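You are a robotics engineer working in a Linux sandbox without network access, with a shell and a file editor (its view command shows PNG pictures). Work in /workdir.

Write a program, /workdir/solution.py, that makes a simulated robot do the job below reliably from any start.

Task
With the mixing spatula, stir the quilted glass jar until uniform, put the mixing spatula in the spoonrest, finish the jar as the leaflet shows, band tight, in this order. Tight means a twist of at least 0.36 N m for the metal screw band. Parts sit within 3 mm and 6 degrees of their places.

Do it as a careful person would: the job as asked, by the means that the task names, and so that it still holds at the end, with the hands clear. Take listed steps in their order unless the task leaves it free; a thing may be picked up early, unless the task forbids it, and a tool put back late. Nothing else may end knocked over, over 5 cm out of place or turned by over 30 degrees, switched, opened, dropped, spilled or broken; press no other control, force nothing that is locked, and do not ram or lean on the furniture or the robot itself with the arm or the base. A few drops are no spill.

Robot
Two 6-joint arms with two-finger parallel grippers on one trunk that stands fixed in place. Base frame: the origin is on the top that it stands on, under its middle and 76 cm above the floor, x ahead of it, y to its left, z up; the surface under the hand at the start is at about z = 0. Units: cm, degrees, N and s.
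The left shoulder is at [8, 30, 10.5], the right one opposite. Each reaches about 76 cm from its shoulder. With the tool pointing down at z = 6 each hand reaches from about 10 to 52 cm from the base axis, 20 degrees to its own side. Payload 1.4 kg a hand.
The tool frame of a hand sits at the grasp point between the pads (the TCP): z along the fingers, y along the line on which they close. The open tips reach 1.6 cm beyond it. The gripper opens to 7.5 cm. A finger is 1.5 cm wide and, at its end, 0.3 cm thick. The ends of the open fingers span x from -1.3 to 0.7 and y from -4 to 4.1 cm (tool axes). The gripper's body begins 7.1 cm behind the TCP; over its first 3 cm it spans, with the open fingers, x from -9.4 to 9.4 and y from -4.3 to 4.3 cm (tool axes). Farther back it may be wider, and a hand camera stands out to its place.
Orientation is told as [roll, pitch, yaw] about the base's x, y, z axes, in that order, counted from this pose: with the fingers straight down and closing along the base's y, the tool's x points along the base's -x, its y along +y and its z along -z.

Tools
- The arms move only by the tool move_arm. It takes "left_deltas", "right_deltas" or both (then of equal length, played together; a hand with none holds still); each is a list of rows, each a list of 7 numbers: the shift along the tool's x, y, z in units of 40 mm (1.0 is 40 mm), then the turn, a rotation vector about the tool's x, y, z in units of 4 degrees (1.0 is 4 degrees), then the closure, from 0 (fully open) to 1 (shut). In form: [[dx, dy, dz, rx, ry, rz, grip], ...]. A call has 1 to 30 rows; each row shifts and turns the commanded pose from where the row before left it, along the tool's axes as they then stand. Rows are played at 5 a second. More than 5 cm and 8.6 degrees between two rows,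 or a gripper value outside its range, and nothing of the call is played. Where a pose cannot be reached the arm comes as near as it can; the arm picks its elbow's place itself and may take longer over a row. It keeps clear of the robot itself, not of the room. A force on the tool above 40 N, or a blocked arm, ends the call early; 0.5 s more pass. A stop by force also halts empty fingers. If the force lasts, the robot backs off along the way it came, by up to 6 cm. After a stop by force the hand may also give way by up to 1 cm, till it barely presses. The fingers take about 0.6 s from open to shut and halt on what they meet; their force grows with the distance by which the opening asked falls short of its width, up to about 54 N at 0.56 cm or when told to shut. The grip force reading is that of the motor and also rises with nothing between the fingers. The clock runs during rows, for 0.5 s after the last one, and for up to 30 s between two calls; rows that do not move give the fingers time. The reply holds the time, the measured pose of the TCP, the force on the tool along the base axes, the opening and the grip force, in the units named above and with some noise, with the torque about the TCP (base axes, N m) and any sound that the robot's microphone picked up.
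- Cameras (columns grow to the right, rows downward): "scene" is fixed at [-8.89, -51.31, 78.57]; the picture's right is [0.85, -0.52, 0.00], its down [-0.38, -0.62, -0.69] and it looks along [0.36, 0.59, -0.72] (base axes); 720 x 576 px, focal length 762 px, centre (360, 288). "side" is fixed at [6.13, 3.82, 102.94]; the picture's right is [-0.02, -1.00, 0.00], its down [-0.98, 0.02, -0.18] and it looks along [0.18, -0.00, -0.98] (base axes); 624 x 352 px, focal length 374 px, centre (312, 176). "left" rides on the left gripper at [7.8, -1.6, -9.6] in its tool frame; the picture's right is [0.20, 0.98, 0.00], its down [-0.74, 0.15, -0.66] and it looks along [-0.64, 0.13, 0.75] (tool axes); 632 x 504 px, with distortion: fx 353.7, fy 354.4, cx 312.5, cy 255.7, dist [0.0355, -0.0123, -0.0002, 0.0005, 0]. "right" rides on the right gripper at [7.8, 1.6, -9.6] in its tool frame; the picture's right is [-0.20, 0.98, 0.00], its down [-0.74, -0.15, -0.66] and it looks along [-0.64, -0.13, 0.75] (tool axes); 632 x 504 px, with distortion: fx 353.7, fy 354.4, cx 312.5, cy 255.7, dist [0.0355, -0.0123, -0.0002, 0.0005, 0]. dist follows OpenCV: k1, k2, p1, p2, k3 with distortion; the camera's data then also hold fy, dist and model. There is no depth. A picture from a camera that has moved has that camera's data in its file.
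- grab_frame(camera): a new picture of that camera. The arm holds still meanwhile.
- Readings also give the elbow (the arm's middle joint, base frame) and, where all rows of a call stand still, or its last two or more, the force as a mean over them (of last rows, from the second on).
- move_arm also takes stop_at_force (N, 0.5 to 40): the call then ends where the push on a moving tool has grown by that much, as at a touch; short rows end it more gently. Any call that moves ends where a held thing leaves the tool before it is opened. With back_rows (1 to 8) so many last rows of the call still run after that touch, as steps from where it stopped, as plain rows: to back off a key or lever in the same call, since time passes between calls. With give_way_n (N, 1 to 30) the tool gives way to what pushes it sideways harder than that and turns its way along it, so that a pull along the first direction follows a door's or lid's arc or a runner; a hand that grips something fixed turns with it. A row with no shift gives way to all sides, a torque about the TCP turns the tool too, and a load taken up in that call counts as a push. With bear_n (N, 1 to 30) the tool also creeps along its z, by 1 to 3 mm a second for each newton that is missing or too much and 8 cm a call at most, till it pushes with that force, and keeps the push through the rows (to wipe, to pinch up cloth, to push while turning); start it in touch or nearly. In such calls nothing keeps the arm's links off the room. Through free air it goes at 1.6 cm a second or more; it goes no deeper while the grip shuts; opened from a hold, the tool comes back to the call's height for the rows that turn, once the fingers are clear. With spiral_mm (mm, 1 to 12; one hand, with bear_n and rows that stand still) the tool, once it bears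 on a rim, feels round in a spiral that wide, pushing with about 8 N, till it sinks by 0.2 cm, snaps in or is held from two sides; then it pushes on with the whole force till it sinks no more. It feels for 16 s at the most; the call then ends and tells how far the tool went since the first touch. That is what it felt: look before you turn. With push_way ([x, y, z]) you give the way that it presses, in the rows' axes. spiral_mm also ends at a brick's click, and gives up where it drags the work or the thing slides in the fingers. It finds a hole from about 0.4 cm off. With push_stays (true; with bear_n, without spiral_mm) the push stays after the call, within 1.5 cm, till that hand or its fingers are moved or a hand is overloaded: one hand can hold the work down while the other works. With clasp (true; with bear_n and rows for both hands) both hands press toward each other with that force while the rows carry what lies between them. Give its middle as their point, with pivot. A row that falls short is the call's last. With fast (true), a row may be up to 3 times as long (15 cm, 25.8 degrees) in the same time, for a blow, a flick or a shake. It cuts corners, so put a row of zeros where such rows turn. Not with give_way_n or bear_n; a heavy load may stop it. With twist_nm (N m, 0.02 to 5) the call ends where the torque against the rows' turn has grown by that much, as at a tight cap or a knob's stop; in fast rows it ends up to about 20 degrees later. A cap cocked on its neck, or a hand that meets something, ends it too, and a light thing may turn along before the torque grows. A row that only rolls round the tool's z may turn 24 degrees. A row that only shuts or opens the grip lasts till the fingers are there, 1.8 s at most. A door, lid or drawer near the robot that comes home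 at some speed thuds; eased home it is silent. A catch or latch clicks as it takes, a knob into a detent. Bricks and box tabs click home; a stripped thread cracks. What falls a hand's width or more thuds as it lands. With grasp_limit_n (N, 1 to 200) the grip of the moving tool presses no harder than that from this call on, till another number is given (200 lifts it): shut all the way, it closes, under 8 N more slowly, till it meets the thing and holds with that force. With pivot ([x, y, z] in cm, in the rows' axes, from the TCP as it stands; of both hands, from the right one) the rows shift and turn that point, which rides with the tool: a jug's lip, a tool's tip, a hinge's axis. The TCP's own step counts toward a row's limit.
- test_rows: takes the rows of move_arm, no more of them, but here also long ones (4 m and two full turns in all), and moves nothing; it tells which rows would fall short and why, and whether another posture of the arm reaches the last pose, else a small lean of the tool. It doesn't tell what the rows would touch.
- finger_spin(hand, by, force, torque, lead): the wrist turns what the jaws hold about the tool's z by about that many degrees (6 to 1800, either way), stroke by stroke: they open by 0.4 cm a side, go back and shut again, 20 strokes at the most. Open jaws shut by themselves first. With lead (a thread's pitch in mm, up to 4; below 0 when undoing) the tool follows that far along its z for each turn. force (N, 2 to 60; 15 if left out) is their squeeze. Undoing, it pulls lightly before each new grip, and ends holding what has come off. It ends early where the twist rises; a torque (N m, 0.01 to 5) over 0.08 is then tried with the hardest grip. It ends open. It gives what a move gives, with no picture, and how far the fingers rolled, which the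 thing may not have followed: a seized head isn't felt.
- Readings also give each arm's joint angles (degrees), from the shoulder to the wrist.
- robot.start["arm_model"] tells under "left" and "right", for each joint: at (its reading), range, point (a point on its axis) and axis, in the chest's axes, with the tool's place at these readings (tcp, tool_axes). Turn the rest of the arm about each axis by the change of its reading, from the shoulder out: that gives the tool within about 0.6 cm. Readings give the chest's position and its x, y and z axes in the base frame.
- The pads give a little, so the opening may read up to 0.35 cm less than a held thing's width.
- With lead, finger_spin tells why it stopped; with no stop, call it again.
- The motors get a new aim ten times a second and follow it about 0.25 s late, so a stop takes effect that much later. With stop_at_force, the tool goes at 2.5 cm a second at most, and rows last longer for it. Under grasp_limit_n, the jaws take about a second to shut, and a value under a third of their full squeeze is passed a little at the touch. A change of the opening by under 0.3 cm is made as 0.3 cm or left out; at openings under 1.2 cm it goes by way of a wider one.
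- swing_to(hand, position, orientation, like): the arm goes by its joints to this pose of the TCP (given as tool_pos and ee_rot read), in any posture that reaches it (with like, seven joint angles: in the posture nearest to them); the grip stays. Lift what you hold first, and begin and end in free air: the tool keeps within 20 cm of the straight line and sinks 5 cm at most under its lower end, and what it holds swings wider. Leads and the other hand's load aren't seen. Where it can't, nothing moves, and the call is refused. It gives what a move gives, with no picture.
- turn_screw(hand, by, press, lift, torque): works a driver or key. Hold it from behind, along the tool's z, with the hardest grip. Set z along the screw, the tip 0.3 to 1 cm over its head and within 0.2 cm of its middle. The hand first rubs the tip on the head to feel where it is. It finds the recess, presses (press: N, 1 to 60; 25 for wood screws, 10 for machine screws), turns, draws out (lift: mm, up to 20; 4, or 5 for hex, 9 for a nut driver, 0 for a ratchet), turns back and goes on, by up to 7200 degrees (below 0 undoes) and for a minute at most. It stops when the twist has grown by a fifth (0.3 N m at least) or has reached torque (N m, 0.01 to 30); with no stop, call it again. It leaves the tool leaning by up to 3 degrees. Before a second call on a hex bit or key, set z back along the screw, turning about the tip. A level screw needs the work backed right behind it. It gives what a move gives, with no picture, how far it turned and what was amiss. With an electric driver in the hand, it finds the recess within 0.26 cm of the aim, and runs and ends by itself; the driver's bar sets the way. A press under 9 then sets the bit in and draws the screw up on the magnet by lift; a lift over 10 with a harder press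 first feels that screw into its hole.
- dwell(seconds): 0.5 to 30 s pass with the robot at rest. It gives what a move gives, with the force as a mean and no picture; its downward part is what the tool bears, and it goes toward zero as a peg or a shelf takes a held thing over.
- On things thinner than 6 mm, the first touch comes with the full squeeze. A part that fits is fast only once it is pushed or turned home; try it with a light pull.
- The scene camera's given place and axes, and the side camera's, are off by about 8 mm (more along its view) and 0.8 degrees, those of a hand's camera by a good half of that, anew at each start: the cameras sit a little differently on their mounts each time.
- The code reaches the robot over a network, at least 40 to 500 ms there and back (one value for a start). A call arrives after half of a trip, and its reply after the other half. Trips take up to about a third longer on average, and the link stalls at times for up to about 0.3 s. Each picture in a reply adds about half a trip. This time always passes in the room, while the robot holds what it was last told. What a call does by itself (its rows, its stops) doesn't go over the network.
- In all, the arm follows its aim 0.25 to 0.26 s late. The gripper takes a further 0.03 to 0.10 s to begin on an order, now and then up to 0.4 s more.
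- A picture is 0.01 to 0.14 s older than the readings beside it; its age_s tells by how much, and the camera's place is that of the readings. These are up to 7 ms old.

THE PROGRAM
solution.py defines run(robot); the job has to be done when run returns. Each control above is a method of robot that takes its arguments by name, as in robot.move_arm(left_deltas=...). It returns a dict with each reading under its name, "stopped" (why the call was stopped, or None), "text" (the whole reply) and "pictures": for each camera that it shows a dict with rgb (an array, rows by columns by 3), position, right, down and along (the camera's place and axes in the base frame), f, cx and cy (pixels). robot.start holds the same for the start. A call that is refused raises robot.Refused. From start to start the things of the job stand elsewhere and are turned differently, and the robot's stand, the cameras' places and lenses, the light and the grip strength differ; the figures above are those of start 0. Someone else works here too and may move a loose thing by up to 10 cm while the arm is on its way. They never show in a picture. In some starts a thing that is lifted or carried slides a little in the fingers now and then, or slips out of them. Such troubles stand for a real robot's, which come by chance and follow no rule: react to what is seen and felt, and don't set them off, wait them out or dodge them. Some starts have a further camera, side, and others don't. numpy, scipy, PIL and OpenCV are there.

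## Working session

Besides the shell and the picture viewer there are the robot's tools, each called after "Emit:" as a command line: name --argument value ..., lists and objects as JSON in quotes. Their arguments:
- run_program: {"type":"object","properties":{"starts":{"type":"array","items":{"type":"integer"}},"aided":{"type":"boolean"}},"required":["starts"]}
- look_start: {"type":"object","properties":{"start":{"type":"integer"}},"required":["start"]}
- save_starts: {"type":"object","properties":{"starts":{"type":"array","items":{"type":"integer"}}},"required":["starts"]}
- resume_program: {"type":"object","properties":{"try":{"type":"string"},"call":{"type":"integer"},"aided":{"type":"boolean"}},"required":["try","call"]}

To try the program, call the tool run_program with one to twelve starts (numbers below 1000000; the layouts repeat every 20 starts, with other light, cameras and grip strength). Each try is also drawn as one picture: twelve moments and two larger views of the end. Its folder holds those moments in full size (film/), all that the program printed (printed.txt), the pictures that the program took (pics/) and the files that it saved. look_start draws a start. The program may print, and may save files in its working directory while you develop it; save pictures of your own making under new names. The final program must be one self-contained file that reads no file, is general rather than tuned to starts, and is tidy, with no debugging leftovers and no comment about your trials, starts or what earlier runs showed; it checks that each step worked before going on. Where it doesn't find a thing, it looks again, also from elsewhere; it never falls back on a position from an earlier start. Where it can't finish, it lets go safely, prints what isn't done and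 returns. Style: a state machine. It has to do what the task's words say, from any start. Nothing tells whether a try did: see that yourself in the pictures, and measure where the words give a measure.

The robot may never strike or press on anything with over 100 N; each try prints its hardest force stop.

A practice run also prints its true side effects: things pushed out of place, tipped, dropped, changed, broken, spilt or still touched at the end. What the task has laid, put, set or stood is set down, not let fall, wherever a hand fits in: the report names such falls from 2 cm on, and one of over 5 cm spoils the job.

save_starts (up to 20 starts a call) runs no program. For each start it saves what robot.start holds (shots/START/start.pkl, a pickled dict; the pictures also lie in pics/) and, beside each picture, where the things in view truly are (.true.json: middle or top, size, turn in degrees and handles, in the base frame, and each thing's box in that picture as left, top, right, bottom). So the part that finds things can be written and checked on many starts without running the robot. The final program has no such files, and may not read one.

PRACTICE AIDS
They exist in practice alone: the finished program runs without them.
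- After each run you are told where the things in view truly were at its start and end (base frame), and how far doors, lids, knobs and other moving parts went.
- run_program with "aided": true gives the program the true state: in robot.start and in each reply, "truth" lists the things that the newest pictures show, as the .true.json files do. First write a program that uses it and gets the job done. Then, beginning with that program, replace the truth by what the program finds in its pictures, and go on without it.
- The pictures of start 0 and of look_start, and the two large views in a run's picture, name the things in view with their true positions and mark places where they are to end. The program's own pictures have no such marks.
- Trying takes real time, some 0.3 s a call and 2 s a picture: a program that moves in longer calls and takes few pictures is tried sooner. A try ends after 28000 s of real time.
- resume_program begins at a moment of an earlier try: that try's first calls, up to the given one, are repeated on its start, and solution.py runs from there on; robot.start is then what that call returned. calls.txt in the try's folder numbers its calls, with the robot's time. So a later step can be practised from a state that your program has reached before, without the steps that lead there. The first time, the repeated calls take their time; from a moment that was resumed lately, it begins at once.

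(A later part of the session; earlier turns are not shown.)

```bash
cd /workdir && cat src/e_things.py
```

```text
# ---------------------------------------------------------------- the things

def mirrored(corners, z):
    """Outline of a flat shape that is alike on both sides of its x axis."""
    half = [(x, y, z) for x, y in corners]
    return Outline(half + [(x, -y, z) for x, y, _ in half[::-1]] + half[:1])


class Thing:
    """A thing's shape, in its own frame, how it shows on a plan and how it is held."""

    size = (0, 0, 0)
    heights = (0.0,)     # what it may be found standing on
    yaws = (0,)          # the turns to look for it in
    top = 0.0            # the height at which it shows best
    least = 0.35         # the least share of its edges that a picture of it shows
    seat = 0.0           # the height of its place on the jar
    grasp = np.eye(4)    # the pose of the hand that holds it
    entry = 0.0          # how far ahead of that the hand comes down
    turns = (0,)         # the turns that leave it as it is
    room = FULL_OPENING  # the opening that the hand comes with
    width = 0.0          # the opening that it is held with
    squeeze = 54

    @classmethod
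    def corners(cls):
        return np.array(list(itertools.product((-0.5, 0.5), (-0.5, 0.5), (0, 1)))) * cls.size

    @classmethod
    def distance(cls, frame, points):
        """About how far points are from the thing when it stands at frame."""
        local, half = apply(inverse(frame), points), np.array(cls.size[:2]) / 2
        beside = np.maximum(np.abs(local[:, :2]) - half + half.min(), 0)
        beside = np.maximum(np.linalg.norm(beside, axis=1) - half.min(), 0)
        return np.hypot(beside, np.maximum(local[:, 2] - cls.size[2], 0))


class Jar(Thing):
    name, size, top, width, neck = "jar", (6.6, 6.6, 10.1), 10.1, 6.12, 6.53
    edges = [Circle(3.25, 10.0, arc=(90, 180)), Circle(3.0, 10.05, arc=(0, 60)),
             Circle(3.0, 0.4, arc=(0, 60)), Flanks((3.0, 0.6), (3.2, 7))]

    @staticmethod
    def looks(plan, yaw):
        return plan.ring(3.15) / 0.35


class Lid(Thing):
    name, size, heights, seat = "lid", (6.7, 6.7, 0), (2.2, 0.3, 1.2), 10.3
    grasp, turns = tips_at((0, 0, -0.5), hand_turn(0)), range(-180, 180, 10)
    width, squeeze = 6.62, 20
    edges = [Circle(3.35, -0.05, arc=(60, 180)), Circle(2.64, -0.05)]

    @staticmethod
    def looks(plan, yaw):
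        dark = around(plan.light, 4.5, 5.5) - around(plan.light, 0, 2)
        return plan.ring(3.3) / 0.5 * degree(dark, 0.5) * degree(around(plan.warm, 0, 3) + 0.3, 0.2)


class Band(Thing):
    name, size, heights, top, seat = "band", (7.3, 7.3, 1.6), (0.0, 0.9), 1.2, 8.9
    grasp, turns = tips_at((0, 0, 0.5), hand_turn(0)), range(-180, 180, 10)
    entry, width, pitch = 2.3, 7.2, 0.635
    edges = [Circle(2.87, 1.6, arc=(0, 120)), Circle(3.44, 1.6, arc=(105, 180)),
             Circle(3.68, 0.1, arc=(0, 70))]

    @staticmethod
    def looks(plan, yaw):
        hollow = around(plan.light, 0, 1.8) - around(plan.light, 2.4, 3.6)
        return (plan.ring(3.3) / 0.5 * degree(hollow, 0.15)
                * degree(0.08 - around(plan.green, 3, 4), 0.05))


class Label(Thing):
    name, size, heights, seat = "label", (4.8, 4.8, 0), (3.9,), 10.3
    edges = [Circle(radius, 0) for radius in (2.4, 2.15, 2.05)]
    front = [Outline([radius * direction(angle) for angle in range(-100, 101, 10)])
             for radius in (2.4, 2.15, 2.05)]

    @staticmethod
    def looks(plan, yaw):
        pale = around(plan.light, 0, 2) - around(plan.light, 2.7, 3.3)
        return plan.ring(2.4) / 0.5 * degree(pale, 0.5)


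class Collar(Thing):
    name, size, heights, top, seat = "collar", (8.1, 11.6, 1.5), (0.9, 0.0), 1.5, 9.3
    grasp, turns = tips_at((0, 4.95, 0.65), hand_turn(-90, 22)), (0, 180)
    room, width, squeeze = 2.9, 1.82, 40
    yaws, ear = range(-90, 90, 10), 4.8
    edges = [Circle(3.0, 1.5), Circle(3.9, 1.5, arc=(100, 180)), Circle(4.03, 0.05, arc=(0, 70)),
             Circle(0.57, 1.5, -ear), Circle(0.97, 1.5, -ear),
             Circle(0.57, 1.5, ear), Circle(0.97, 1.5, ear)]

    @staticmethod
    def looks(plan, yaw):
        green = degree(plan.green, 0.15)
        ears = patch(green, yaw, (-1, 1), (4.2, 5.7)) + patch(green, yaw, (-1, 1), (-5.7, -4.2))
        return around(green, 3, 4) * degree(plan.ring(3.9), 0.4) * (0.5 + ears / 2)


class Scoop(Thing):
    name, size, heights, top = "scoop", (1.8, 1.8, 7.2), (0.9,), 6.0
    grasp, room, width, squeeze = tips_at((0, 0, 4.8), hand_turn(0, 28)), 3.4, 1.69, 25
    ear, stem = -Collar.ear, 4.15
    edges = [Flanks((0.39, 2.6), (0.39, 3.8)), Flanks((0.88, 4.6), (0.88, 6.9)),
             Circle(0.88, 4.5, arc=(0, 80)), Circle(0.88, 7.2, arc=(100, 180))]

    @staticmethod
    def looks(plan, yaw):
        return (around(plan.warm, 0, 0.9) - around(plan.warm, 1.6, 2.6)) / 0.3


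class Vial(Thing):
    name, size, heights, top = "vial", (1.4, 1.4, 5.4), (0.9,), 4.5
    grasp, room, width, squeeze = tips_at((0, 0, 4.1), hand_turn(0, 28)), 3.2, 1.31, 25
    ear, stem = Collar.ear, 3.6
    edges = [Flanks((0.37, 2.6), (0.37, 3.2)), Flanks((0.68, 3.7), (0.68, 5.3)),
             Circle(0.68, 3.6, arc=(0, 80)), Circle(0.64, 5.4, arc=(100, 180))]

    @staticmethod
    def looks(plan, yaw):
        return (around(plan.purple, 0, 0.7) - around(plan.purple, 1.6, 2.6)) / 0.2


class Spatula(Thing):
    name, size, heights, yaws = "spatula", (17.5, 2.1, 0.3), (0.3,), range(-180, 180, 5)
    grasp, room, width = tips_at((-3, 0, -0.1), hand_turn(0, 27)), 3.2, 1.05
    middle_grasps = [tips_at((0, 0, -0.3), hand_turn(yaw)) for yaw in (0, 180)]
    edges = [mirrored([(-8.75, 0.68), (3, 0.45), (4.5, 1.03), (8.3, 1.03), (8.75, 0.6)], 0)]
    tip = 8.75 * X

    @staticmethod
    def looks(plan, yaw):
        def contrast(xs, half):
            beside = [patch(plan.yellow, yaw, xs, (y - 0.4, y + 0.4)) for y in (-1 - half, 1 + half)]
            return degree(patch(plan.yellow, yaw, xs, (-half, half)) - np.maximum(*beside), 0.25)

        parts = [contrast((-8.5, -3), 0.5), contrast((-3, 3), 0.4), contrast((4.5, 8.5), 1.0)]
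        return np.min(parts, 0) + np.mean(parts, 0)


class Spoonrest(Thing):
    name, size, top, yaws, turns = "spoonrest", (21, 7, 1), 1.0, range(0, 180, 6), (0, 180)
    edges = [mirrored([(-10.5, 1.5), (-9.9, 2.9), (-8.5, 3.5), (8.5, 3.5), (9.9, 2.9), (10.5, 1.5)], 1)]

    @staticmethod
    def looks(plan, yaw):
        return patch(degree(-plan.warm, 0.45), yaw, (-10.5, 10.5), (-3.5, 3.5))


class Board(Thing):
    name, size, top, yaws = "board", (11, 28, 0.9), 0.9, range(-48, 49, 4)
    edges = [mirrored([(-5.5, 14), (5.5, 14)], 0.9)]

    @staticmethod
    def looks(plan, yaw):
        wood = degree(plan.yellow, 0.15) + degree(-plan.light - 0.5, 0.3)
        return patch(np.minimum(wood, 1), yaw, (-5.5, 5.5), (-14, 14))


class Mast(Thing):
    """The foot of the robot's own mast, at the origin."""

    name, size = "mast", (10, 10, 7)


THINGS = (Jar, Lid, Band, Label, Collar, Scoop, Vial, Spatula, Spoonrest, Board)
SLEEVE = [Flanks((1.1, 0.2), (1.1, 2.4)), Circle(1.1, 2.5), Circle(0.53, 2.5, arc=(0, 110))]
STEM = [Flanks((0.38, 0.15), (0.38, 3.2)), Circle(0.36, 0.03, arc=(0, 80))]
```

```bash
cd /workdir && cat src/f_bench.py src/g_take.py
```

```text
# ---------------------------------------------------------------- the bench

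# Postures in which a hand's camera sees the table from many sides.
LOOKOUTS = {
    "left": [(0, -10, 95, 75, 90, -30), (-5, -30, 110, 75, 90, -90), (25, -25, 110, 80, 115, -95),
             (40, 0, 110, 80, 135, -80), (40, -5, 95, 80, 115, -100), (80, -25, 125, 75, 140, -95),
             (35, -20, 105, 82, 90, 0), (-5, -10, 115, 75, 45, 50), (0, -25, 120, 80, 45, 80),
             (5, -20, 100, 75, 65, 60), (10, 10, 85, 80, 65, 90), (25, -15, 120, 30, 70, 100),
             (45, -5, 90, 80, 75, 85), (40, -15, 95, 75, 95, 95)],
    "right": [(0, -10, 95, 75, 90, -30), (-5, -30, 110, 75, 90, -90), (50, -10, 115, 55, 125, -100),
              (55, 10, 75, 80, 105, -100), (75, -5, 105, 75, 135, -95), (60, -15, 105, 80, 120, -75),
              (35, -20, 105, 82, 90, 0), (40, 0, 90, 80, 65, 80), (15, 15, 90, 80, 40, 65),
              (20, 0, 110, 70, 45, 90), (-5, -15, 115, 70, 40, 85), (10, -20, 125, 35, 40, 75),
              (25, -25, 120, 65, 50, 85), (5, -30, 110, 80, 60, 70)]}


class Bench:
    """The robot and what it knows of the things before it."""

    def __init__(self, robot):
        self.rig = Rig(robot)
        self.left, self.right = self.arms = self.rig.left, self.rig.right
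        self.places = {Mast: pose()}         # where each thing was last seen
        self.origins = {}                    # where each thing was picked up
        self.clutter = np.zeros((0, 3))      # where other things stand
        self.crown = Jar                     # the part by which the jar is best measured
        self.rounds, self.blends = 0, []     # rounds of stirring, and the look after each
        self.face = None                     # a side of the jar before it was closed

    def arm_for(self, thing):
        return self.right if thing in (Spatula, Spoonrest) else self.left

    def park(self, *arms):
        for arm in arms:
            if np.abs(arm.goal - PARKED).max() > 3:
                arm.travel(PARKED, still=0)

    def look_round(self, arm, postures):
        views = []
        arm.preset()
        for posture in postures:
            arm.swing(posture, still=2)
            views.append(arm.look())
        arm.swing(PARKED)
        return views

    def survey(self):
        """Calibrate both arms on the scene and find what stands in it."""
        self.park(*self.arms)
        views_of = {arm: self.look_round(arm, LOOKOUTS[arm.side]) for arm in self.arms}
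        calibrate(self.arms, views_of)
        require(min(arm.support for arm in self.arms) > 150, "the pictures do not fit together")
        survey = Survey(views_of[self.left] + views_of[self.right])
        self.clutter = survey.covered()
        for thing in THINGS:
            frame = survey.find(thing)
            if frame is not None:
                self.places[thing] = frame
        for thing, frame in self.places.items():
            self.clutter = self.clutter[thing.distance(frame, self.clutter) > 2.5]

    def place(self, thing):
        """Where a thing is; if that is not known, the free hands look for it from all sides."""
        arms = sorted(self.arms, key=lambda arm: arm is not self.arm_for(thing))
        views = []
        for arm, first in itertools.product(arms, (0, 1)):
            if thing not in self.places and not arm.held:
                self.park(*self.arms)
                views += self.look_round(arm, LOOKOUTS[arm.side][first::2])
                frame = Survey(views).find(thing)
                if frame is not None:
                    self.places[thing] = frame
        require(thing in self.places, f"the {thing.name} is nowhere to be seen")
        return self.places[thing]

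    def measure(self, thing, views, doubt=0.35, beside=()):
        """Find a thing anew near where it was; if it is not there, it counts as lost."""
        spread = (doubt, doubt, 0.25, 0, 0, 4 * (len(thing.yaws) > 1))
        frame, share = fit_edges([*thing.edges, *beside], self.places.pop(thing), views, spread)
        require(share > thing.least, f"the {thing.name} is no longer where it was")
        self.places[thing] = frame
        return frame

    def measure_jar(self, views):
        """Measure the jar by its crown, and give the crown's pose."""
        self.places[self.crown] = shifted(self.places.pop(Jar), self.crown.seat * Z)
        frame = self.measure(self.crown, views)
        self.places[Jar] = shifted(frame, -self.crown.seat * Z)
        return frame

    @staticmethod
    def measure_held(arm, views, spread, edges=None):
        """See how a thing lies in the hand."""
        frame, share = fit_edges(edges or arm.held.edges, arm.pose @ arm.hold, views, spread)
        if share > arm.held.least:
            arm.hold = inverse(arm.pose) @ frame
        shift, angle = gap(arm.hold @ arm.held.grasp, pose())
        arm.askew = share <= arm.held.least or shift > 1.2 or angle > 9
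        require(not arm.askew, f"the {arm.held.name} does not lie in the hand as it should")

    def room_for(self, arm, thing, tool):
        """How near a hand that takes a thing comes to the known things, and to the others."""
        hand = apply(tool, arm.outline(thing.room))
        known = min(other.distance(place, hand).min()
                    for other, place in self.places.items() if other not in (thing, Board, Spoonrest))
        low = hand[hand[:, 2] < HEADROOM, None, :2]
        return known, np.linalg.norm(low - self.clutter[:, :2], axis=2).min(initial=np.inf)

    def best_grasp(self, arm, thing, grasps):
        """Of some grasps and a thing's equal turns, choose those that leave the hand most room."""
        def merit(choice):
            tool = choice[0] @ choice[1]
            known, unknown = self.room_for(arm, thing, tool)
            joints = arm.margin(tool, shifted(tool, 3 * Z))
            if joints < 1:
                return -np.inf
            camera = apart(tool @ arm.mount, pose(arm.base))
            askew = abs(wrap(heading(-tool[:3, 0]) - arm.bearing_of(tool)))
            return (2 * min(known, 2) + min(unknown, 3) + min(joints, 10) / 5
                    + min(camera, 15) / 2 - askew / 150)

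        frames = [self.places[thing] @ level(0, angle) for angle in thing.turns]
        for frame, grasp in sorted(itertools.product(frames, grasps), key=merit, reverse=True):
            if merit((frame, grasp)) > -np.inf and arm.may_go(shifted(frame @ grasp, 3 * Z), frame @ grasp):
                self.places[thing] = frame
                return grasp
        raise StepFailed(f"the {arm.side} hand cannot get at the {thing.name}")

    def overhand(self, tool):
        """The right arm's posture for a pose with its camera on top."""
        seed = np.array([self.right.bearing_of(self.places[Jar]) - 26, 26, 72, 79, 25, 93])
        return self.right.posture(tool, seed)

    def watch(self):
        """Bring the right hand's camera to where it overlooks the top of the jar."""
        arm, jar = self.right, self.place(Jar)
        rotation = hand_turn(arm.bearing_of(jar) - 137, -70)
        sight = arm.mount[:3, 3] + 27 * arm.mount[:3, :3] @ unit((0, -0.5, 1))
        tool = pose(jar[:3, 3] + 11 * Z - rotation @ sight, rotation)
        if gap(arm.target, tool)[0] > 2:
            arm.travel(self.overhand(tool))
            arm.open()

    def both_views(self):
        """The crown's pose for the left hand, and both hands' pictures, made to agree on it."""
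        own, other = self.left.look(), self.right.look()
        seen = self.measure_jar([other])
        crown = self.measure_jar([own])
        error = crown[:3, 3] - seen[:3, 3]
        other.camera, other.tool = shifted(other.camera, error), shifted(other.tool, error)
        return crown, [own, other]


# ---------------------------------------------------------------- taking and letting go

def over(arm, tool, height):
    """The pose that high over another, or as high as the arm can hold it."""
    while height > 2 and arm.margin(shifted(tool, height * Z)) < 2:
        height -= 1
    return shifted(tool, height * Z)


def pick_up(bench, thing, grasps):
    """Grip a thing after two closer looks at it, and lift it."""
    arm = bench.arm_for(thing)
    bench.place(thing)
    grasp = bench.best_grasp(arm, thing, grasps)
    entry = pose(thing.entry * X) @ grasp
    beside = SLEEVE if thing in (Scoop, Vial) else ()
    arm.preset(thing.room)
    arm.travel(arm.posture(over(arm, bench.places[thing] @ entry, 7)))
    place = bench.measure(thing, [arm.look()], 0.45, beside)
    arm.move(shifted(place @ entry, 2 * Z), speed=6, still=1)
    place = bench.measure(thing, [arm.look()], 0.2, beside)
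    short = arm.land(place @ entry, 1.7)
    require(short < 0.8, f"the fingers did not get down beside the {thing.name}")
    if thing.entry:
        arm.move(place @ grasp, speed=3, still=1)
    arm.shut(thing.squeeze)
    require(abs(arm.opening - thing.width) < 0.3, f"the fingers missed the {thing.name}")
    hold = inverse(arm.pose) @ place
    off_centre = (hold @ grasp)[1, 3]
    arm.held, arm.hold, bench.origins[thing] = thing, shifted(hold, -off_centre * Y), place
    arm.askew = False
    del bench.places[thing]
    arm.move(over(arm, arm.target, 4), speed=4)


def take(bench, thing):
    """Have a thing in the hand; one that has turned in the fingers is set down and taken anew."""
    arm = bench.arm_for(thing)
    if arm.held and arm.askew:
        put_back(bench, arm)
    if not arm.held:
        pick_up(bench, thing, [thing.grasp])


def let_go(arm, width, lift):
    arm.press(0, arm.push_point)
    arm.open(width)
    arm.shift(lift * Z, speed=4, still=1)


def set_down(bench, arm, place):
    """Lower what a hand holds onto a place, let go, and see that it lies there."""
    thing, tool = arm.held, place @ inverse(arm.hold)
    arm.land(shifted(tool, -0.3 * Z), 2)
    bench.places[thing] = place
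    let_go(arm, thing.room, 3)
    return bench.measure(thing, [arm.look()])


def put_back(bench, arm):
    """Set what a hand holds down where it was taken."""
    place = bench.origins[arm.held]
    arm.travel(arm.posture(over(arm, place @ inverse(arm.hold), 5)))
    set_down(bench, arm, place)


def back_away(arm):
    """Get a hand out of whatever it was doing; what it carries, it keeps."""
    arm.anchor()
    if arm.held:
        way = Z
    else:
        way = -arm.pose[:3, 2]
        if arm.closure == 1 and arm.opening > 0.3:
            arm.open(arm.opening + 1.2)
    length = 4
    while length and arm.chain.margin(arm.joints_for(shifted(arm.target, length * way), arm.goal)) < 0:
        length -= 1
    arm.shift(length * way, speed=4)


def hook(arm, top, radius, tilt, twist=0.0):
    """Put a held ring over a rim: come down tilted, catch the rim with its low side, level it.

    top is the rim's pose, with the low side at its -x; twist is the ring's turn against it.
    """
    def tool(angle, slack, depth):
        ring = top @ pose((-radius - slack, 0, -depth), turn(-angle * Y)) @ level(radius * X, twist)
        return ring @ inverse(arm.hold)

    arm.move(tool(tilt, 0.35, -1.5), speed=6)
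    arm.move(tool(tilt, 0.35, 0.45), speed=3)
    arm.move(tool(tilt, -0.22, 0.45), tool(tilt / 2, -0.22, 0.5), tool(0, -0.17, 0.5),
             tool(0, 0, 0.6), speed=1, still=1)
    arm.dip(0.8, arm.hold[:3, 3])
    return top[2, 3] - (arm.pose @ arm.hold)[2, 3]
```

```bash
cd /workdir && cat src/h_stir.py src/i_close.py
```

```text
# ---------------------------------------------------------------- stirring

SWIRLS = (4, -4, 4, -4)              # the turns of one round
ROUNDS = (3, 5)                      # at least and at most
SWEEP = (1.6, 2.3)                   # how far the blade swings edgewise and flat on


def take_spatula(bench, thing):
    """Take the spatula by its handle; where that lies too near the robot, move it out first."""
    def handy(place):
        tool = place @ pose(-0.7 * X) @ Spatula.grasp
        return (arm.margin(tool, shifted(tool, 4 * Z)) > 3 and bench.room_for(arm, Spatula, tool)[0] > 1
                and arm.may_go(shifted(tool, 4 * Z), tool))

    def bare(place):
        line = apply(place, np.linspace(-Spatula.tip, Spatula.tip, 12))
        gaps = [other.distance(frame, line).min() for other, frame in bench.places.items()
                if other is not Spatula]
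        return min(*gaps, *Spatula.distance(place, bench.clutter)) > 2

    arm = bench.right
    if not arm.held and not handy(bench.place(Spatula)):
        lying = bench.places[Spatula]
        spots = [level((x, y, lying[2, 3]), yaw)
                 for x in range(23, 34, 2) for y in range(-24, 0, 2) for yaw in range(-20, 21, 10)]
        spots.sort(key=lambda spot: apart(spot, lying) + gap(spot, lying)[1] / 8)
        spot = next((spot for spot in spots if bare(spot) and handy(spot)), None)
        require(spot is not None, "there is no room to take the spatula by its handle")
        pick_up(bench, Spatula, Spatula.middle_grasps)
        bench.origins[Spatula] = spot
        put_back(bench, arm)
    take(bench, Spatula)


def side_views(bench):
    """Two pictures of the jar from the side, by the left hand."""
    arm, jar = bench.left, bench.place(Jar)
    yaws = arm.bearing_of(jar) + np.array([27, -33])
    postures = [arm.posture(pose(jar[:3, 3] + 13 * Z - 12 * direction(yaw), hand_turn(yaw, 33)))
                for yaw in yaws]
    views = []
    for posture in sorted(postures, key=lambda posture: np.abs(posture - arm.goal).max()):
        arm.travel(posture)
        views.append(arm.look())
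    bench.measure_jar(views)
    return views


def upright_spatula(bench, height):
    """The hand's pose that holds the spatula on the jar's axis, its tip at a height."""
    arm, jar = bench.right, bench.places[Jar]
    rotation = turn((arm.bearing_of(jar) - 120) * Z) @ turn(90 * Y)
    return pose(jar[:3, 3] + height * Z, rotation) @ pose(-Spatula.tip) @ inverse(arm.hold)


def side_grip(centre, yaw, back=0.0):
    """The left hand's pose on the jar's neck or band, from the side."""
    return pose(centre - back * direction(yaw), hand_turn(yaw, 68)) @ pose(-0.8 * Z)


def side_yaw(bench):
    """The heading of the left hand in that grip; it leaves room for the right one."""
    return bench.right.bearing_of(bench.place(Jar)) - 83


def hold_neck(bench):
    """Take the jar by its neck in the left hand, and press it on the table."""
    arm, yaw = bench.left, side_yaw(bench)
    neck = bench.places[Jar][:3, 3] + 9.3 * Z
    arm.move(side_grip(neck + Z, yaw, 7), side_grip(neck, yaw, 3))
    arm.move(side_grip(neck, yaw), speed=3)
    arm.shut(54)
    require(abs(arm.opening - Jar.neck) < 0.25, "the left hand missed the jar's neck")
    arm.press(8, 0.8 * Z)


def unrolled(view, yaw):
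    """The near side of the jar in the left hand: a row is 0.25 mm, a column half a degree."""
    axis = apply(view.tool, 0.8 * Z)
    outward = np.array([-direction(yaw + angle) for angle in np.arange(-50, 50, 0.5)])
    points = axis + 2.75 * outward - np.arange(2, 8, 0.025)[:, None, None] * Z
    return sample(view.rgb, view.project(points))


def tint(view, yaw):
    """How brown the top of the jar's contents is."""
    red, _, blue = unrolled(view, yaw)[10:110].mean((0, 1))
    return np.log(red / blue)


def swirl(arm, turns):
    """Run the blade out to the jar's wall, round it and back; the wrist stays as it is."""
    angles = np.linspace(0, 2 * np.pi * abs(turns), 7 * abs(turns) + 1)
    ramp = np.minimum(1, np.minimum(angles, angles[::-1]) / 3)
    path = ramp[:, None] * SWEEP * np.c_[np.cos(angles), np.sign(turns) * np.sin(angles)]
    path = path @ (arm.target @ arm.hold)[:3, 1:3].T
    levers = np.radians(arm.levers(arm.goal, apply(arm.hold, Spatula.tip)))[:3]
    arm.play(arm.goal + np.c_[path @ np.linalg.inv(levers), 0 * path])


def blended(tints):
    """Whether the stirring is done: another round has changed nothing."""
    rounds = len(tints) - 1
    return rounds >= ROUNDS[1] or (rounds >= ROUNDS[0] and tints[-2] - tints[-1] < 0.02)


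def stir(bench, thing):
    """Hold the jar and stir in rounds, both ways, looking at it and at the blade after each."""
    left, right = bench.arms
    yaw = side_yaw(bench)
    right.travel(bench.overhand(upright_spatula(bench, 12)))
    bench.measure_held(right, side_views(bench), (0.4, 0.3, 0.5, 0, 4, 2))
    hold_neck(bench)
    right.move(upright_spatula(bench, 11), speed=5, still=1)
    while True:
        view = left.look()
        bench.blends[bench.rounds:] = [tint(view, yaw)]
        if blended(bench.blends):
            break
        bench.measure_held(right, [view], (0.25, 0.05, 0.1, 0, 4, 0))
        right.move(upright_spatula(bench, 11), upright_spatula(bench, 1.5), speed=6)
        for turns in SWIRLS:
            swirl(right, turns)
        bench.rounds += 1
        right.move(upright_spatula(bench, 11), speed=6, still=1)
    bench.face = yaw, unrolled(view, yaw)
    left.press(0, left.push_point)
    left.open()
    left.shift(-5 * direction(yaw))


def lay_spatula(bench, thing):
    """Lay the spatula along the middle of the spoonrest."""
    arm = bench.right
    bench.park(bench.left)
    bench.place(Spoonrest)
    floor = pose(0.65 * Z)
    grasp = bench.best_grasp(arm, Spoonrest, [floor @ inverse(arm.hold)])
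    arm.travel(arm.posture(over(arm, bench.places[Spoonrest] @ grasp, 6)))
    view = arm.look()
    rest = bench.measure(Spoonrest, [view])
    bench.measure_held(arm, [view], (0.3, 0.1, 0.2, 0, 2, 1))
    lying = inverse(rest) @ set_down(bench, arm, rest @ floor)
    ends = apply(lying, [Spatula.tip, -Spatula.tip])
    require((np.abs(ends[:, :2]) < (10.2, 2.6)).all(), "the spatula is not inside the spoonrest")


# ---------------------------------------------------------------- lid and band

TIGHT = 0.55                         # the 0.36 asked for, and what the readings may be off by


def come_to_jar(bench, yaw, aside, spread):
    """Carry the left hand's load beside the jar, and measure both from there."""
    arm, jar = bench.left, bench.place(Jar)
    arm.travel(arm.posture(level(jar[:3, 3] + 13 * Z + aside, yaw) @ arm.held.grasp))
    views = [arm.look()]
    bench.measure_held(arm, views, spread)
    return bench.measure_jar(views)


def lay_lid(bench, thing):
    """Lay the lid on the jar's rim."""
    arm = bench.left
    bench.park(bench.right)
    yaw = arm.bearing_of(bench.place(Jar)) + 45
    jar = come_to_jar(bench, yaw, 7 * direction(yaw + 65), (0.3, 0.1, 0.2, 2, 4, 0))
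    place = level(jar[:3, 3] + Lid.seat * Z, yaw)
    arm.move(shifted(place, 2.5 * Z) @ inverse(arm.hold), speed=6)
    arm.land(shifted(place, 0.5 * Z) @ inverse(arm.hold), 1.2, arm.hold[:3, 3])
    bench.places[Lid] = place
    let_go(arm, FULL_OPENING, 2)
    require(apart(bench.measure(Lid, [arm.look()]), place) < 0.8, "the lid is not on the jar")
    bench.crown = Lid


def centre_lid(bench, thing):
    """Close the fingers lightly on lid and neck together, from two sides."""
    arm = bench.left
    for angle in (45, -45):
        jar = bench.place(Jar)
        rotation = hand_turn(arm.bearing_of(jar) + angle)
        arm.preset()
        arm.travel(arm.posture(tips_at(jar[:3, 3] + 12.4 * Z, rotation)))
        lid = bench.measure_jar([arm.look()])
        short = arm.land(tips_at(lid[:3, 3] - 1.25 * Z, rotation), 2)
        require(short < 0.6, "the fingers did not get down beside the lid")
        arm.shut(10)
        flush = abs(arm.opening - Lid.width) < 0.2
        let_go(arm, FULL_OPENING, 3)
        require(flush, "the lid does not lie flush with the neck")


def start_band(bench, thing):
    """Put the band over the lid and start it on its thread; the push keeps the jar still."""
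    arm = bench.left
    bench.park(bench.right)
    yaw = arm.bearing_of(bench.place(Jar)) + 85
    lid = come_to_jar(bench, yaw, 7 * direction(yaw + 55), (0.3, 0.1, 0.2, 2, 3, 0))
    depth = hook(arm, level(lid[:3, 3], yaw), 3.45, 15)
    require(depth > 0.35, "the band did not go over the lid")
    arm.press(15, arm.hold[:3, 3])
    start = np.r_[lid[:2, 3], (arm.pose @ arm.hold)[2, 3]]
    arm.move(*[level(start - Band.pitch * angle / 360 * Z, yaw - angle) @ inverse(arm.hold)
               for angle in (50, 100, 150)], speed=8, still=1)
    bench.crown = Band
    let_go(arm, FULL_OPENING, 3)


def band_grip(band, yaw, back=0.0):
    """The left hand's pose on the band from the side."""
    return pose(band[:3, 3] + Z - back * direction(yaw), hand_turn(yaw, 68)) @ pose(-0.8 * Z)


def hold_jar(bench, yaw):
    """Take the jar's body in the right hand, which points along yaw."""
    def tool(back, up=0.0):
        place = bench.places[Jar][:3, 3] + (5.4 + up) * Z - (1.3 + back) * direction(yaw)
        return pose(place, hand_turn(yaw - 180, -48))

    arm = bench.right
    arm.preset()
    arm.travel(bench.overhand(tool(6, 7)))
    bench.measure_jar([arm.look()])
    arm.move(tool(4), speed=8)
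    arm.move(tool(0), speed=4)
    arm.shut(54)
    require(abs(arm.opening - Jar.width) < 0.35, "the right hand missed the jar")


def twist_band(bench, band, yaw):
    """One stroke on the band, in shorter steps as it gets tight; gives the twist reached."""
    left, right = bench.arms
    left.move(band_grip(band, yaw, 3), speed=10)
    left.move(band_grip(band, yaw), speed=3)
    left.shut(54)
    require(abs(left.opening - Band.width) < 0.2, "the left hand missed the band")
    angle = twist = 0.0
    while angle < 65 and twist < TIGHT:
        angle += 13 if twist < 0.2 else 4
        left.move(band_grip(band, yaw - angle), speed=4, still=2)
        twist = (left.torque[2] - right.torque[2]) / 2
    left.open()
    left.move(band_grip(band, yaw - angle, 3), speed=4)
    return twist


def tighten_band(bench, thing):
    """Hold the jar with one hand and turn the band with the other till it is tight."""
    left, right = bench.arms
    jar = bench.place(Jar)
    yaw = right.bearing_of(jar) + 63
    left.preset()
    left.travel(left.posture(shifted(band_grip(jar, yaw - 146, 6), (Band.seat + 6) * Z)))
    hold_jar(bench, yaw)
    band = bench.measure_jar([left.look()])
    for _ in range(12):
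        twist = twist_band(bench, band, yaw - 146)
        if twist >= TIGHT:
            break
    left.shift(4 * Z - 3 * left.pose[:3, 2], speed=8)
    right.open()
    right.shift(-6 * direction(yaw), speed=4)
    require(twist >= TIGHT, "the band does not get tight")
```

```bash
cd /workdir && cat src/j_dress.py src/k_machine.py && cat wrap.py tmp/full.py ed.py
```

```text
# ---------------------------------------------------------------- the label

PINCH = -0.8                         # a label peels more easily from one side of its middle


def label_grip(frame, tip, pitch, roll=0.0, width=0.0):
    """The pose of a hand that closes on a label's faces, its lower fingertip at tip."""
    rotation = turn(roll * X) @ turn(pitch * Y) @ hand_turn(5, 90) @ turn(90 * Z)
    return frame @ tips_at(tip, rotation) @ pose(Y * width / 2)


def hold_board(bench):
    """Press the board down with the right hand's fingertips, inside the collar."""
    arm = bench.right
    tool = tips_at(bench.places[Collar][:3, 3] + (0, 1.4, 2.2), hand_turn(100, 38))
    arm.preset(0)
    arm.travel(arm.posture(shifted(tool, (0, -3, 4))))
    arm.move(tool, speed=5)
    arm.dip(2.7)
    arm.press(27)


def peel(bench, label):
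    """Lift the pinched edge and rock it till the glue lets go; tells whether it did."""
    arm = bench.left
    for height, roll in ((1.1, -12), (1.4, 6), (1.7, -16), (1.7, 8), (1.9, -24)):
        arm.move(label_grip(label, (height / 3 - 1.2, PINCH, height), 50, roll), speed=2, still=1)
        bench.rig.feel()
        if arm.force[2] > -2.5:
            return True
    return False


def take_label(bench, thing):
    """Pinch the label's free edge and peel it off its block."""
    left, right = bench.arms
    if left.held is Label:
        return
    bench.place(Collar)
    label = bench.places[Label] = pose(bench.place(Label)[:3, 3], bench.place(Board)[:3, :3])
    left.preset(3)
    left.travel(left.posture(label_grip(label, (-4, 0, 2.5), 50, width=3), SIDEWAYS))
    hold_board(bench)
    label = bench.measure(Label, [left.look()])
    under = [(-3.2, 1), (-3.2, -1.05), (-1.55, -1.05), (-1.2, 0.25)]
    left.move(*[label_grip(label, (x, PINCH, z), 50, width=3) for x, z in under], speed=3, still=1)
    left.one_sided((2.5, 2, 1.5, 1, 0.5, 0, 0, 0), -1, grasp_limit_n=54)
    aside = apply(inverse(label) @ left.pose, TIP)[1]
    if not peel(bench, label):
        left.move(label_grip(label, (-1.2, PINCH, 0.4), 50), speed=2)
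        left.open(1.5)
        left.move(label_grip(label, (-3.5, PINCH, -0.5), 50, width=1.5), speed=3)
        raise StepFailed("the label does not come off its block")
    left.move(label_grip(label, (-1, PINCH, 3), 50), label_grip(label, (-1, PINCH, 9), 42))
    hanging = pose(apply(left.pose, TIP), label[:3, :3] @ turn(12 * Y)) @ pose((1.3, -aside, -0.2))
    left.held, left.hold, bench.origins[Label] = Label, inverse(left.pose) @ hanging, label
    right.press(0)
    right.shift(4 * Z)


def stick_label(bench, thing):
    """Set the label's far edge on the lid, lay the rest down and press it on."""
    arm = bench.left
    bench.watch()
    bench.measure_jar([bench.right.look()])
    top = level(bench.places[Jar][:3, 3] + Label.seat * Z)
    arm.travel(arm.posture(label_grip(top, (-1.3, PINCH, 3), 42), arm.goal), still=2)
    for height in (0.9, 0.5):
        band, views = bench.both_views()
        top = level(band[:3, 3] + (Label.seat - Band.seat) * Z)
        label, share = fit_edges(Label.front, arm.pose @ arm.hold, views[1:], (0.25, 0.08, 0.1, 4, 9, 0))
        if share < Label.least:
            arm.held = None
            raise StepFailed("the label is not in the hand")
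        edge = inverse(arm.pose) @ label @ pose(2.4 * X)
        tool = top @ pose((2.35, 0, height), turn(10 * Y)) @ inverse(edge)
        arm.move(tool, speed=2)
        arm.settle(tool, edge[:3, 3])
    arm.dip(apply(arm.pose, TIP)[2] - top[2, 3] - 0.35)
    x, y, _ = apply(inverse(top) @ arm.pose, TIP)
    arm.held = None
    arm.move(label_grip(top, (x + 0.3, y, 0.1), 85), speed=3, still=1)
    arm.dip(0.3)
    arm.press(9)
    arm.one_sided((0.4, 0.8, 0.8, 1.2, 1.6, 1.6, 1.6), 1)
    let_go(arm, 1.6, 1.5)


def smooth_label(bench, thing):
    """Dab the label down, and see that it lies in the middle of the lid."""
    arm, jar = bench.left, bench.place(Jar)
    top = level(jar[:3, 3] + Label.seat * Z)
    arm.preset(0)
    for x in (-1.7, 0.7):
        arm.move(label_grip(top, (x, 0, 1.2), 75), label_grip(top, (x, 0, 0.3), 75), speed=4)
        arm.dip(0.6)
        arm.press(6)
        let_go(arm, 0, 1.5)
    bench.park(arm)
    view = bench.right.look()
    band = bench.measure_jar([view])
    bench.places[Label] = shifted(band, (Label.seat - Band.seat) * Z)
    require(apart(bench.measure(Label, [view], 0.2), band) < 0.35, "the label is off the middle")


# ---------------------------------------------------------------- collar, scoop and vial

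def fit_collar(bench, thing):
    """Put the collar over the band, its ears to the left and the right."""
    arm = bench.left
    bench.watch()
    band = come_to_jar(bench, 0, -4.5 * Y, (0.3, 0.3, 0.2, 4, 1, 5))
    depth = hook(arm, level(band[:3, 3] + Band.size[2] * Z, 90), 3.7, 10, -90)
    require(depth > 0.45, "the collar did not go over the band")
    bench.crown, bench.places[Jar] = Collar, level(bench.places[Jar][:3, 3])
    let_go(arm, Collar.room, 2.5)


def seat_collar(bench, thing):
    """Press the collar home with the open fingers."""
    arm, jar = bench.left, bench.place(Jar)
    tool = tips_at(jar[:3, 3] + (Collar.seat + 1.8) * Z, hand_turn(-80, 13))
    arm.preset(6.6)
    arm.travel(arm.posture(shifted(tool, 1.5 * Z)))
    collar = bench.measure_jar([arm.look()])
    arm.move(tips_at(collar[:3, 3] + 1.8 * Z, tool[:3, :3]), speed=4)
    arm.dip(0.6)
    arm.press(22)
    let_go(arm, 6.6, 2.5)
    collar = bench.measure_jar([arm.look()])
    require(abs(yaw_of(collar)) < 6, "the collar is askew")


def stand_in_ear(bench, thing):
    """Stand the scoop or the vial in its ear of the collar, watched by both cameras."""
    def aim():
        collar, views = bench.both_views()
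        bench.measure_held(arm, views, (0.2, 0.2, 0.15, 2, 4, 0), STEM + thing.edges[:1])
        return collar @ pose(ear)

    arm, ear = bench.left, np.array([0, thing.ear, Collar.size[2]])
    bench.watch()
    hole = shifted(bench.place(Jar), Collar.seat * Z) @ pose(ear)
    arm.travel(arm.posture(shifted(hole @ inverse(arm.hold), 1.2 * Z)), still=2)
    for _ in range(3):
        hole = aim()
        if apart(hole, arm.pose @ arm.hold) < 0.09 and tilt_of(arm.pose @ arm.hold) < 3:
            break
        tool = shifted(hole @ inverse(arm.hold), 0.5 * Z)
        arm.move(tool, speed=2)
        arm.settle(tool, arm.hold[:3, 3])
    arm.dip((arm.pose @ arm.hold)[2, 3] - hole[2, 3] + 0.7, arm.hold[:3, 3])
    require((arm.pose @ arm.hold)[2, 3] < hole[2, 3] - 0.35, f"the {thing.name} missed its hole")
    arm.move(shifted(hole @ inverse(arm.hold), -thing.stem * Z), speed=2, still=1)
    let_go(arm, thing.room, 4.5)
    view = arm.look()
    bench.places[thing] = seat = bench.measure_jar([view]) @ pose(ear - thing.stem * Z)
    require(gap(bench.measure(thing, [view], 0.2), seat)[0] < 0.6, f"the {thing.name} is not home")


# ---------------------------------------------------------------- the state machine

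TRIES = 4

# state: (step, its thing, the state to go to if it fails); if it works, the next one follows.
STATES = {
    "survey the table": (lambda bench, thing: bench.survey(), None, "survey the table"),
    "take the spatula": (take_spatula, Spatula, "take the spatula"),
    "stir": (stir, Spatula, "take the spatula"),
    "lay the spatula in the spoonrest": (lay_spatula, Spatula, "take the spatula"),
    "take the lid": (take, Lid, "take the lid"),
    "lay the lid on": (lay_lid, Lid, "take the lid"),
    "centre the lid": (centre_lid, Lid, "centre the lid"),
    "take the band": (take, Band, "take the band"),
    "start the band": (start_band, Band, "take the band"),
    "tighten the band": (tighten_band, Band, "tighten the band"),
    "take the label": (take_label, Label, "take the label"),
    "stick the label on": (stick_label, Label, "take the label"),
    "smooth the label": (smooth_label, Label, "smooth the label"),
    "take the collar": (take, Collar, "take the collar"),
    "fit the collar": (fit_collar, Collar, "take the collar"),
    "seat the collar": (seat_collar, Collar, "seat the collar"),
    "take the scoop": (take, Scoop, "take the scoop"),
    "stand the scoop in its ear": (stand_in_ear, Scoop, "take the scoop"),
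    "take the vial": (take, Vial, "take the vial"),
    "stand the vial in its ear": (stand_in_ear, Vial, "take the vial"),
}
ORDER = [*STATES, "done"]


def attempt(action, *arguments):
    """Whether an action worked; if not, say why."""
    try:
        action(*arguments)
    except StepFailed as failure:
        print(f"  {failure}")
        return False
    return True


def work(bench, state):
    """Run the states from one on; gives the state at which it ends."""
    failures = dict.fromkeys(STATES, 0)
    while state != "done":
        step, thing, fallback = STATES[state]
        if attempt(step, bench, thing):
            state = ORDER[ORDER.index(state) + 1]
            continue
        for arm in bench.arms:
            attempt(back_away, arm)
        failures[state] += 1
        if failures[state] == TRIES:
            break
        state = fallback
    return state


def finish(bench, state):
    for arm in bench.arms:
        if arm.held:
            attempt(put_back, bench, arm)
        attempt(bench.park, arm)
    if state == "done":
        print("The jar is finished.")
    else:
        print("Not done:", "; ".join(ORDER[ORDER.index(state):-1]))


def run(robot):
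    bench = Bench(robot)
    finish(bench, work(bench, ORDER[0]))
"""instrumented run of the state machine"""
from meas import *
import copy
KEY={'jar':'quilted','lid':'flat metal','band':'screw band','label':'scrub label','collar':'collar','scoop':'scoop','vial':'vial','spatula':'spatula','spoonrest':'spoonrest','board':'board'}
def short(n): return next((k for k,v in KEY.items() if v in n),n)
def go(robot,resume=None,until=None,scene=True,skip=(),edit=None):
    if resume:
        d=load(resume,robot);bench=d['bench'];R=bench.rig.robot;state=d['state']
    else: R=Proxy(robot);bench=Bench(R);state=ORDER[0]
    was={};fits=[];views={};cnt=[0]
    def moved(name=None,kw=None,rep=None):
        for n,t in R.truth.items():
            if n=='lid' or any(a.held and KEY[a.held.name] in n for a in bench.arms): continue
            c=np.array(t.get('centre',t.get('top')));now=(c,t.get('tilt',0),t.get('yaw',0))
            if n in was and np.linalg.norm(c-was[n][0])<.25 and abs(now[1]-was[n][1])<3 and abs(wrap(now[2]-was[n][2]))<4: continue
            if n in was: log('      ~',R.n,short(n),c,'y%d t%d'%(now[2],now[1]))
            was[n]=now
    moved();R.hook=moved
    look=Arm.look
    def look2(a):
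        v=look(a);v.n=R.n;v.side=a.side;views[v.n]=v;return v
    Arm.look=look2
    fe=core.fit_edges
    def fe2(edges,guess,vs,spread,*a,**k):
        F,q=fe(edges,guess,vs,spread,*a,**k);fr=sys._getframe(1);th=fr.f_locals.get('thing') or getattr(fr.f_locals.get('arm'),'held',None)
        name=th.name if th else '?';t=R.T(KEY.get(name,'?'));c=t.get('centre',t.get('top'))
        fits.append(dict(name=name,by=fr.f_code.co_name,edges=edges,guess=guess,F=F,q=q,spread=spread,views=[v.n for v in vs],truth=t))
        if fr.f_code.co_name!='find': log('   fit',len(fits)-1,name,fr.f_code.co_name[7:],[v.side[0]+str(v.n) for v in vs],F[:3,3],'y%.0f t%.0f q%.2f'%(yaw_of(F),tilt_of(F),q),'d%.2f'%gap(F,guess)[0],'T',c,t.get('tilt') or '')
        return F,q
    core.fit_edges=fe2
    fd=Survey.find
    def fd2(s,th,*a,**k):
        F=fd(s,th,*a,**k);t=R.T(KEY.get(th.name,'?'));log('   find',th.name,None if F is None else '%s %d'%(F[:3,3],yaw_of(F)),'T',t.get('centre',t.get('top')),t['yaw']);return F
    Survey.find=fd2
    def traced(owner,name,fmt):
        f=getattr(owner,name)
        def g(*a,**k):
            r=f(*a,**k);log('  ',name,R.n,fmt(a,r));return r
        setattr(owner,name,g)
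    traced(Arm,'shut',lambda a,r:'%s %s'%(a[0].opening,a[0].force.round(1)))
    traced(Arm,'one_sided',lambda a,r:a[0].opening)
    traced(Arm,'land',lambda a,r:apply(a[0].pose,TIP)-apply(a[1],TIP))
    traced(Rig,'feel',lambda a,r:(a[0].left.force,a[0].right.force))
    traced(core,'hook',lambda a,r:round(r,2));traced(core,'twist_band',lambda a,r:r)
    if hasattr(core,'tint'): traced(core,'tint',lambda a,r:round(r,3))
    class End(Exception): pass
    def wrapstep(name,f):
        def g(b,th):
            if name==until: raise End
            cnt[0]+=1;rig=b.rig;rig.robot=None;pickle.dump(dict(rig=rig,bench=b,n=R.n,truth=R.truth,state=name),open('c%d.pkl'%R.n,'wb'));rig.robot=R
            log('==',name,'call',R.n,'t',R.t,time.strftime('%T'))
            if name in skip: return
            try: return f(b,th)
            except StepFailed as e: log('!!',name,R.n,e);print('!',name,R.n,end='');raise
            finally:
                if scene and name!=ORDER[0] and not name.startswith('take'): R.grab_frame(camera='scene')
        return g
    for k,v in list(STATES.items()): STATES[k]=(wrapstep(k,v[0]),)+v[1:]
    try:
        if edit: state=edit(bench) or state
        core.finish(bench,core.work(bench,state))
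    except End: print('until',R.n)
    finally:
        log('end call',R.n,'t',R.t,time.strftime('%T'),'support',[a.support for a in bench.arms])
        out={}
        for n,v in views.items(): w=copy.copy(v);w.rgb=w.grey=None;out[n]=w
        pickle.dump(dict(fits=fits,views=out),open('fits.pkl','wb'))
def fits_of(run):
    d=pickle.load(open(f'/workdir/runs/{run}/fits.pkl','rb'))
    files={s:sorted(f for f in glob.glob(f'/workdir/runs/{run}/pics/*_{s}.png') if not os.path.basename(f).startswith('000_')) for s in('left','right')}
    for s in files:
        for v,f in zip([v for n,v in sorted(d['views'].items()) if v.side==s],files[s]): v.file=f
    class V(dict):
        def __getitem__(s,n):
            v=dict.__getitem__(s,n)
            if v.rgb is None: v.rgb=cv2.imread(v.file)[:,:,::-1].copy();v.grey=cv2.cvtColor(v.rgb,cv2.COLOR_RGB2GRAY)
            return v
    return d['fits'],V(d['views'])

def show(run,ks,size=330,cols=4):
    fits,V=fits_of(run);ims=[]
    for k in ks:
        f=fits[k];ims+=[overlay(V[n],f['edges'],f['F'],size) for n in f['views'][:2]]
    montage(ims,cols,size)
import sys; sys.path.insert(0,'/workdir')
from wrap import *
def run(robot):
    core.SWIRLS=(1,);core.ROUNDS=(1,1)
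    go(robot)
import glob
def ed(old,new):
    hit=[f for f in glob.glob('/workdir/src/*.py') if old in open(f).read()]
    assert len(hit)==1 and open(hit[0]).read().count(old)==1,(hit,old[:70])
    s=open(hit[0]).read();open(hit[0],'w').write(s.replace(old,new))
def redef(name,new):
    """replace a top-level def/class or a method by name"""
    import re
    for f in glob.glob('/workdir/src/*.py'):
        L=open(f).read().split('\n')
        for i,l in enumerate(L):
            m=re.match(r'( *)(def|class) %s\b'%name,l)
            if m:
                j=i+1
                while j<len(L) and (not L[j].strip() or len(L[j])-len(L[j].lstrip())>len(m[1])): j+=1
                if new:
                    while not L[j-1].strip(): j-=1
                open(f,'w').write('\n'.join(L[:i]+(new.strip('\n').split('\n') if new else [])+L[j:]));return
    raise KeyError(name)
```

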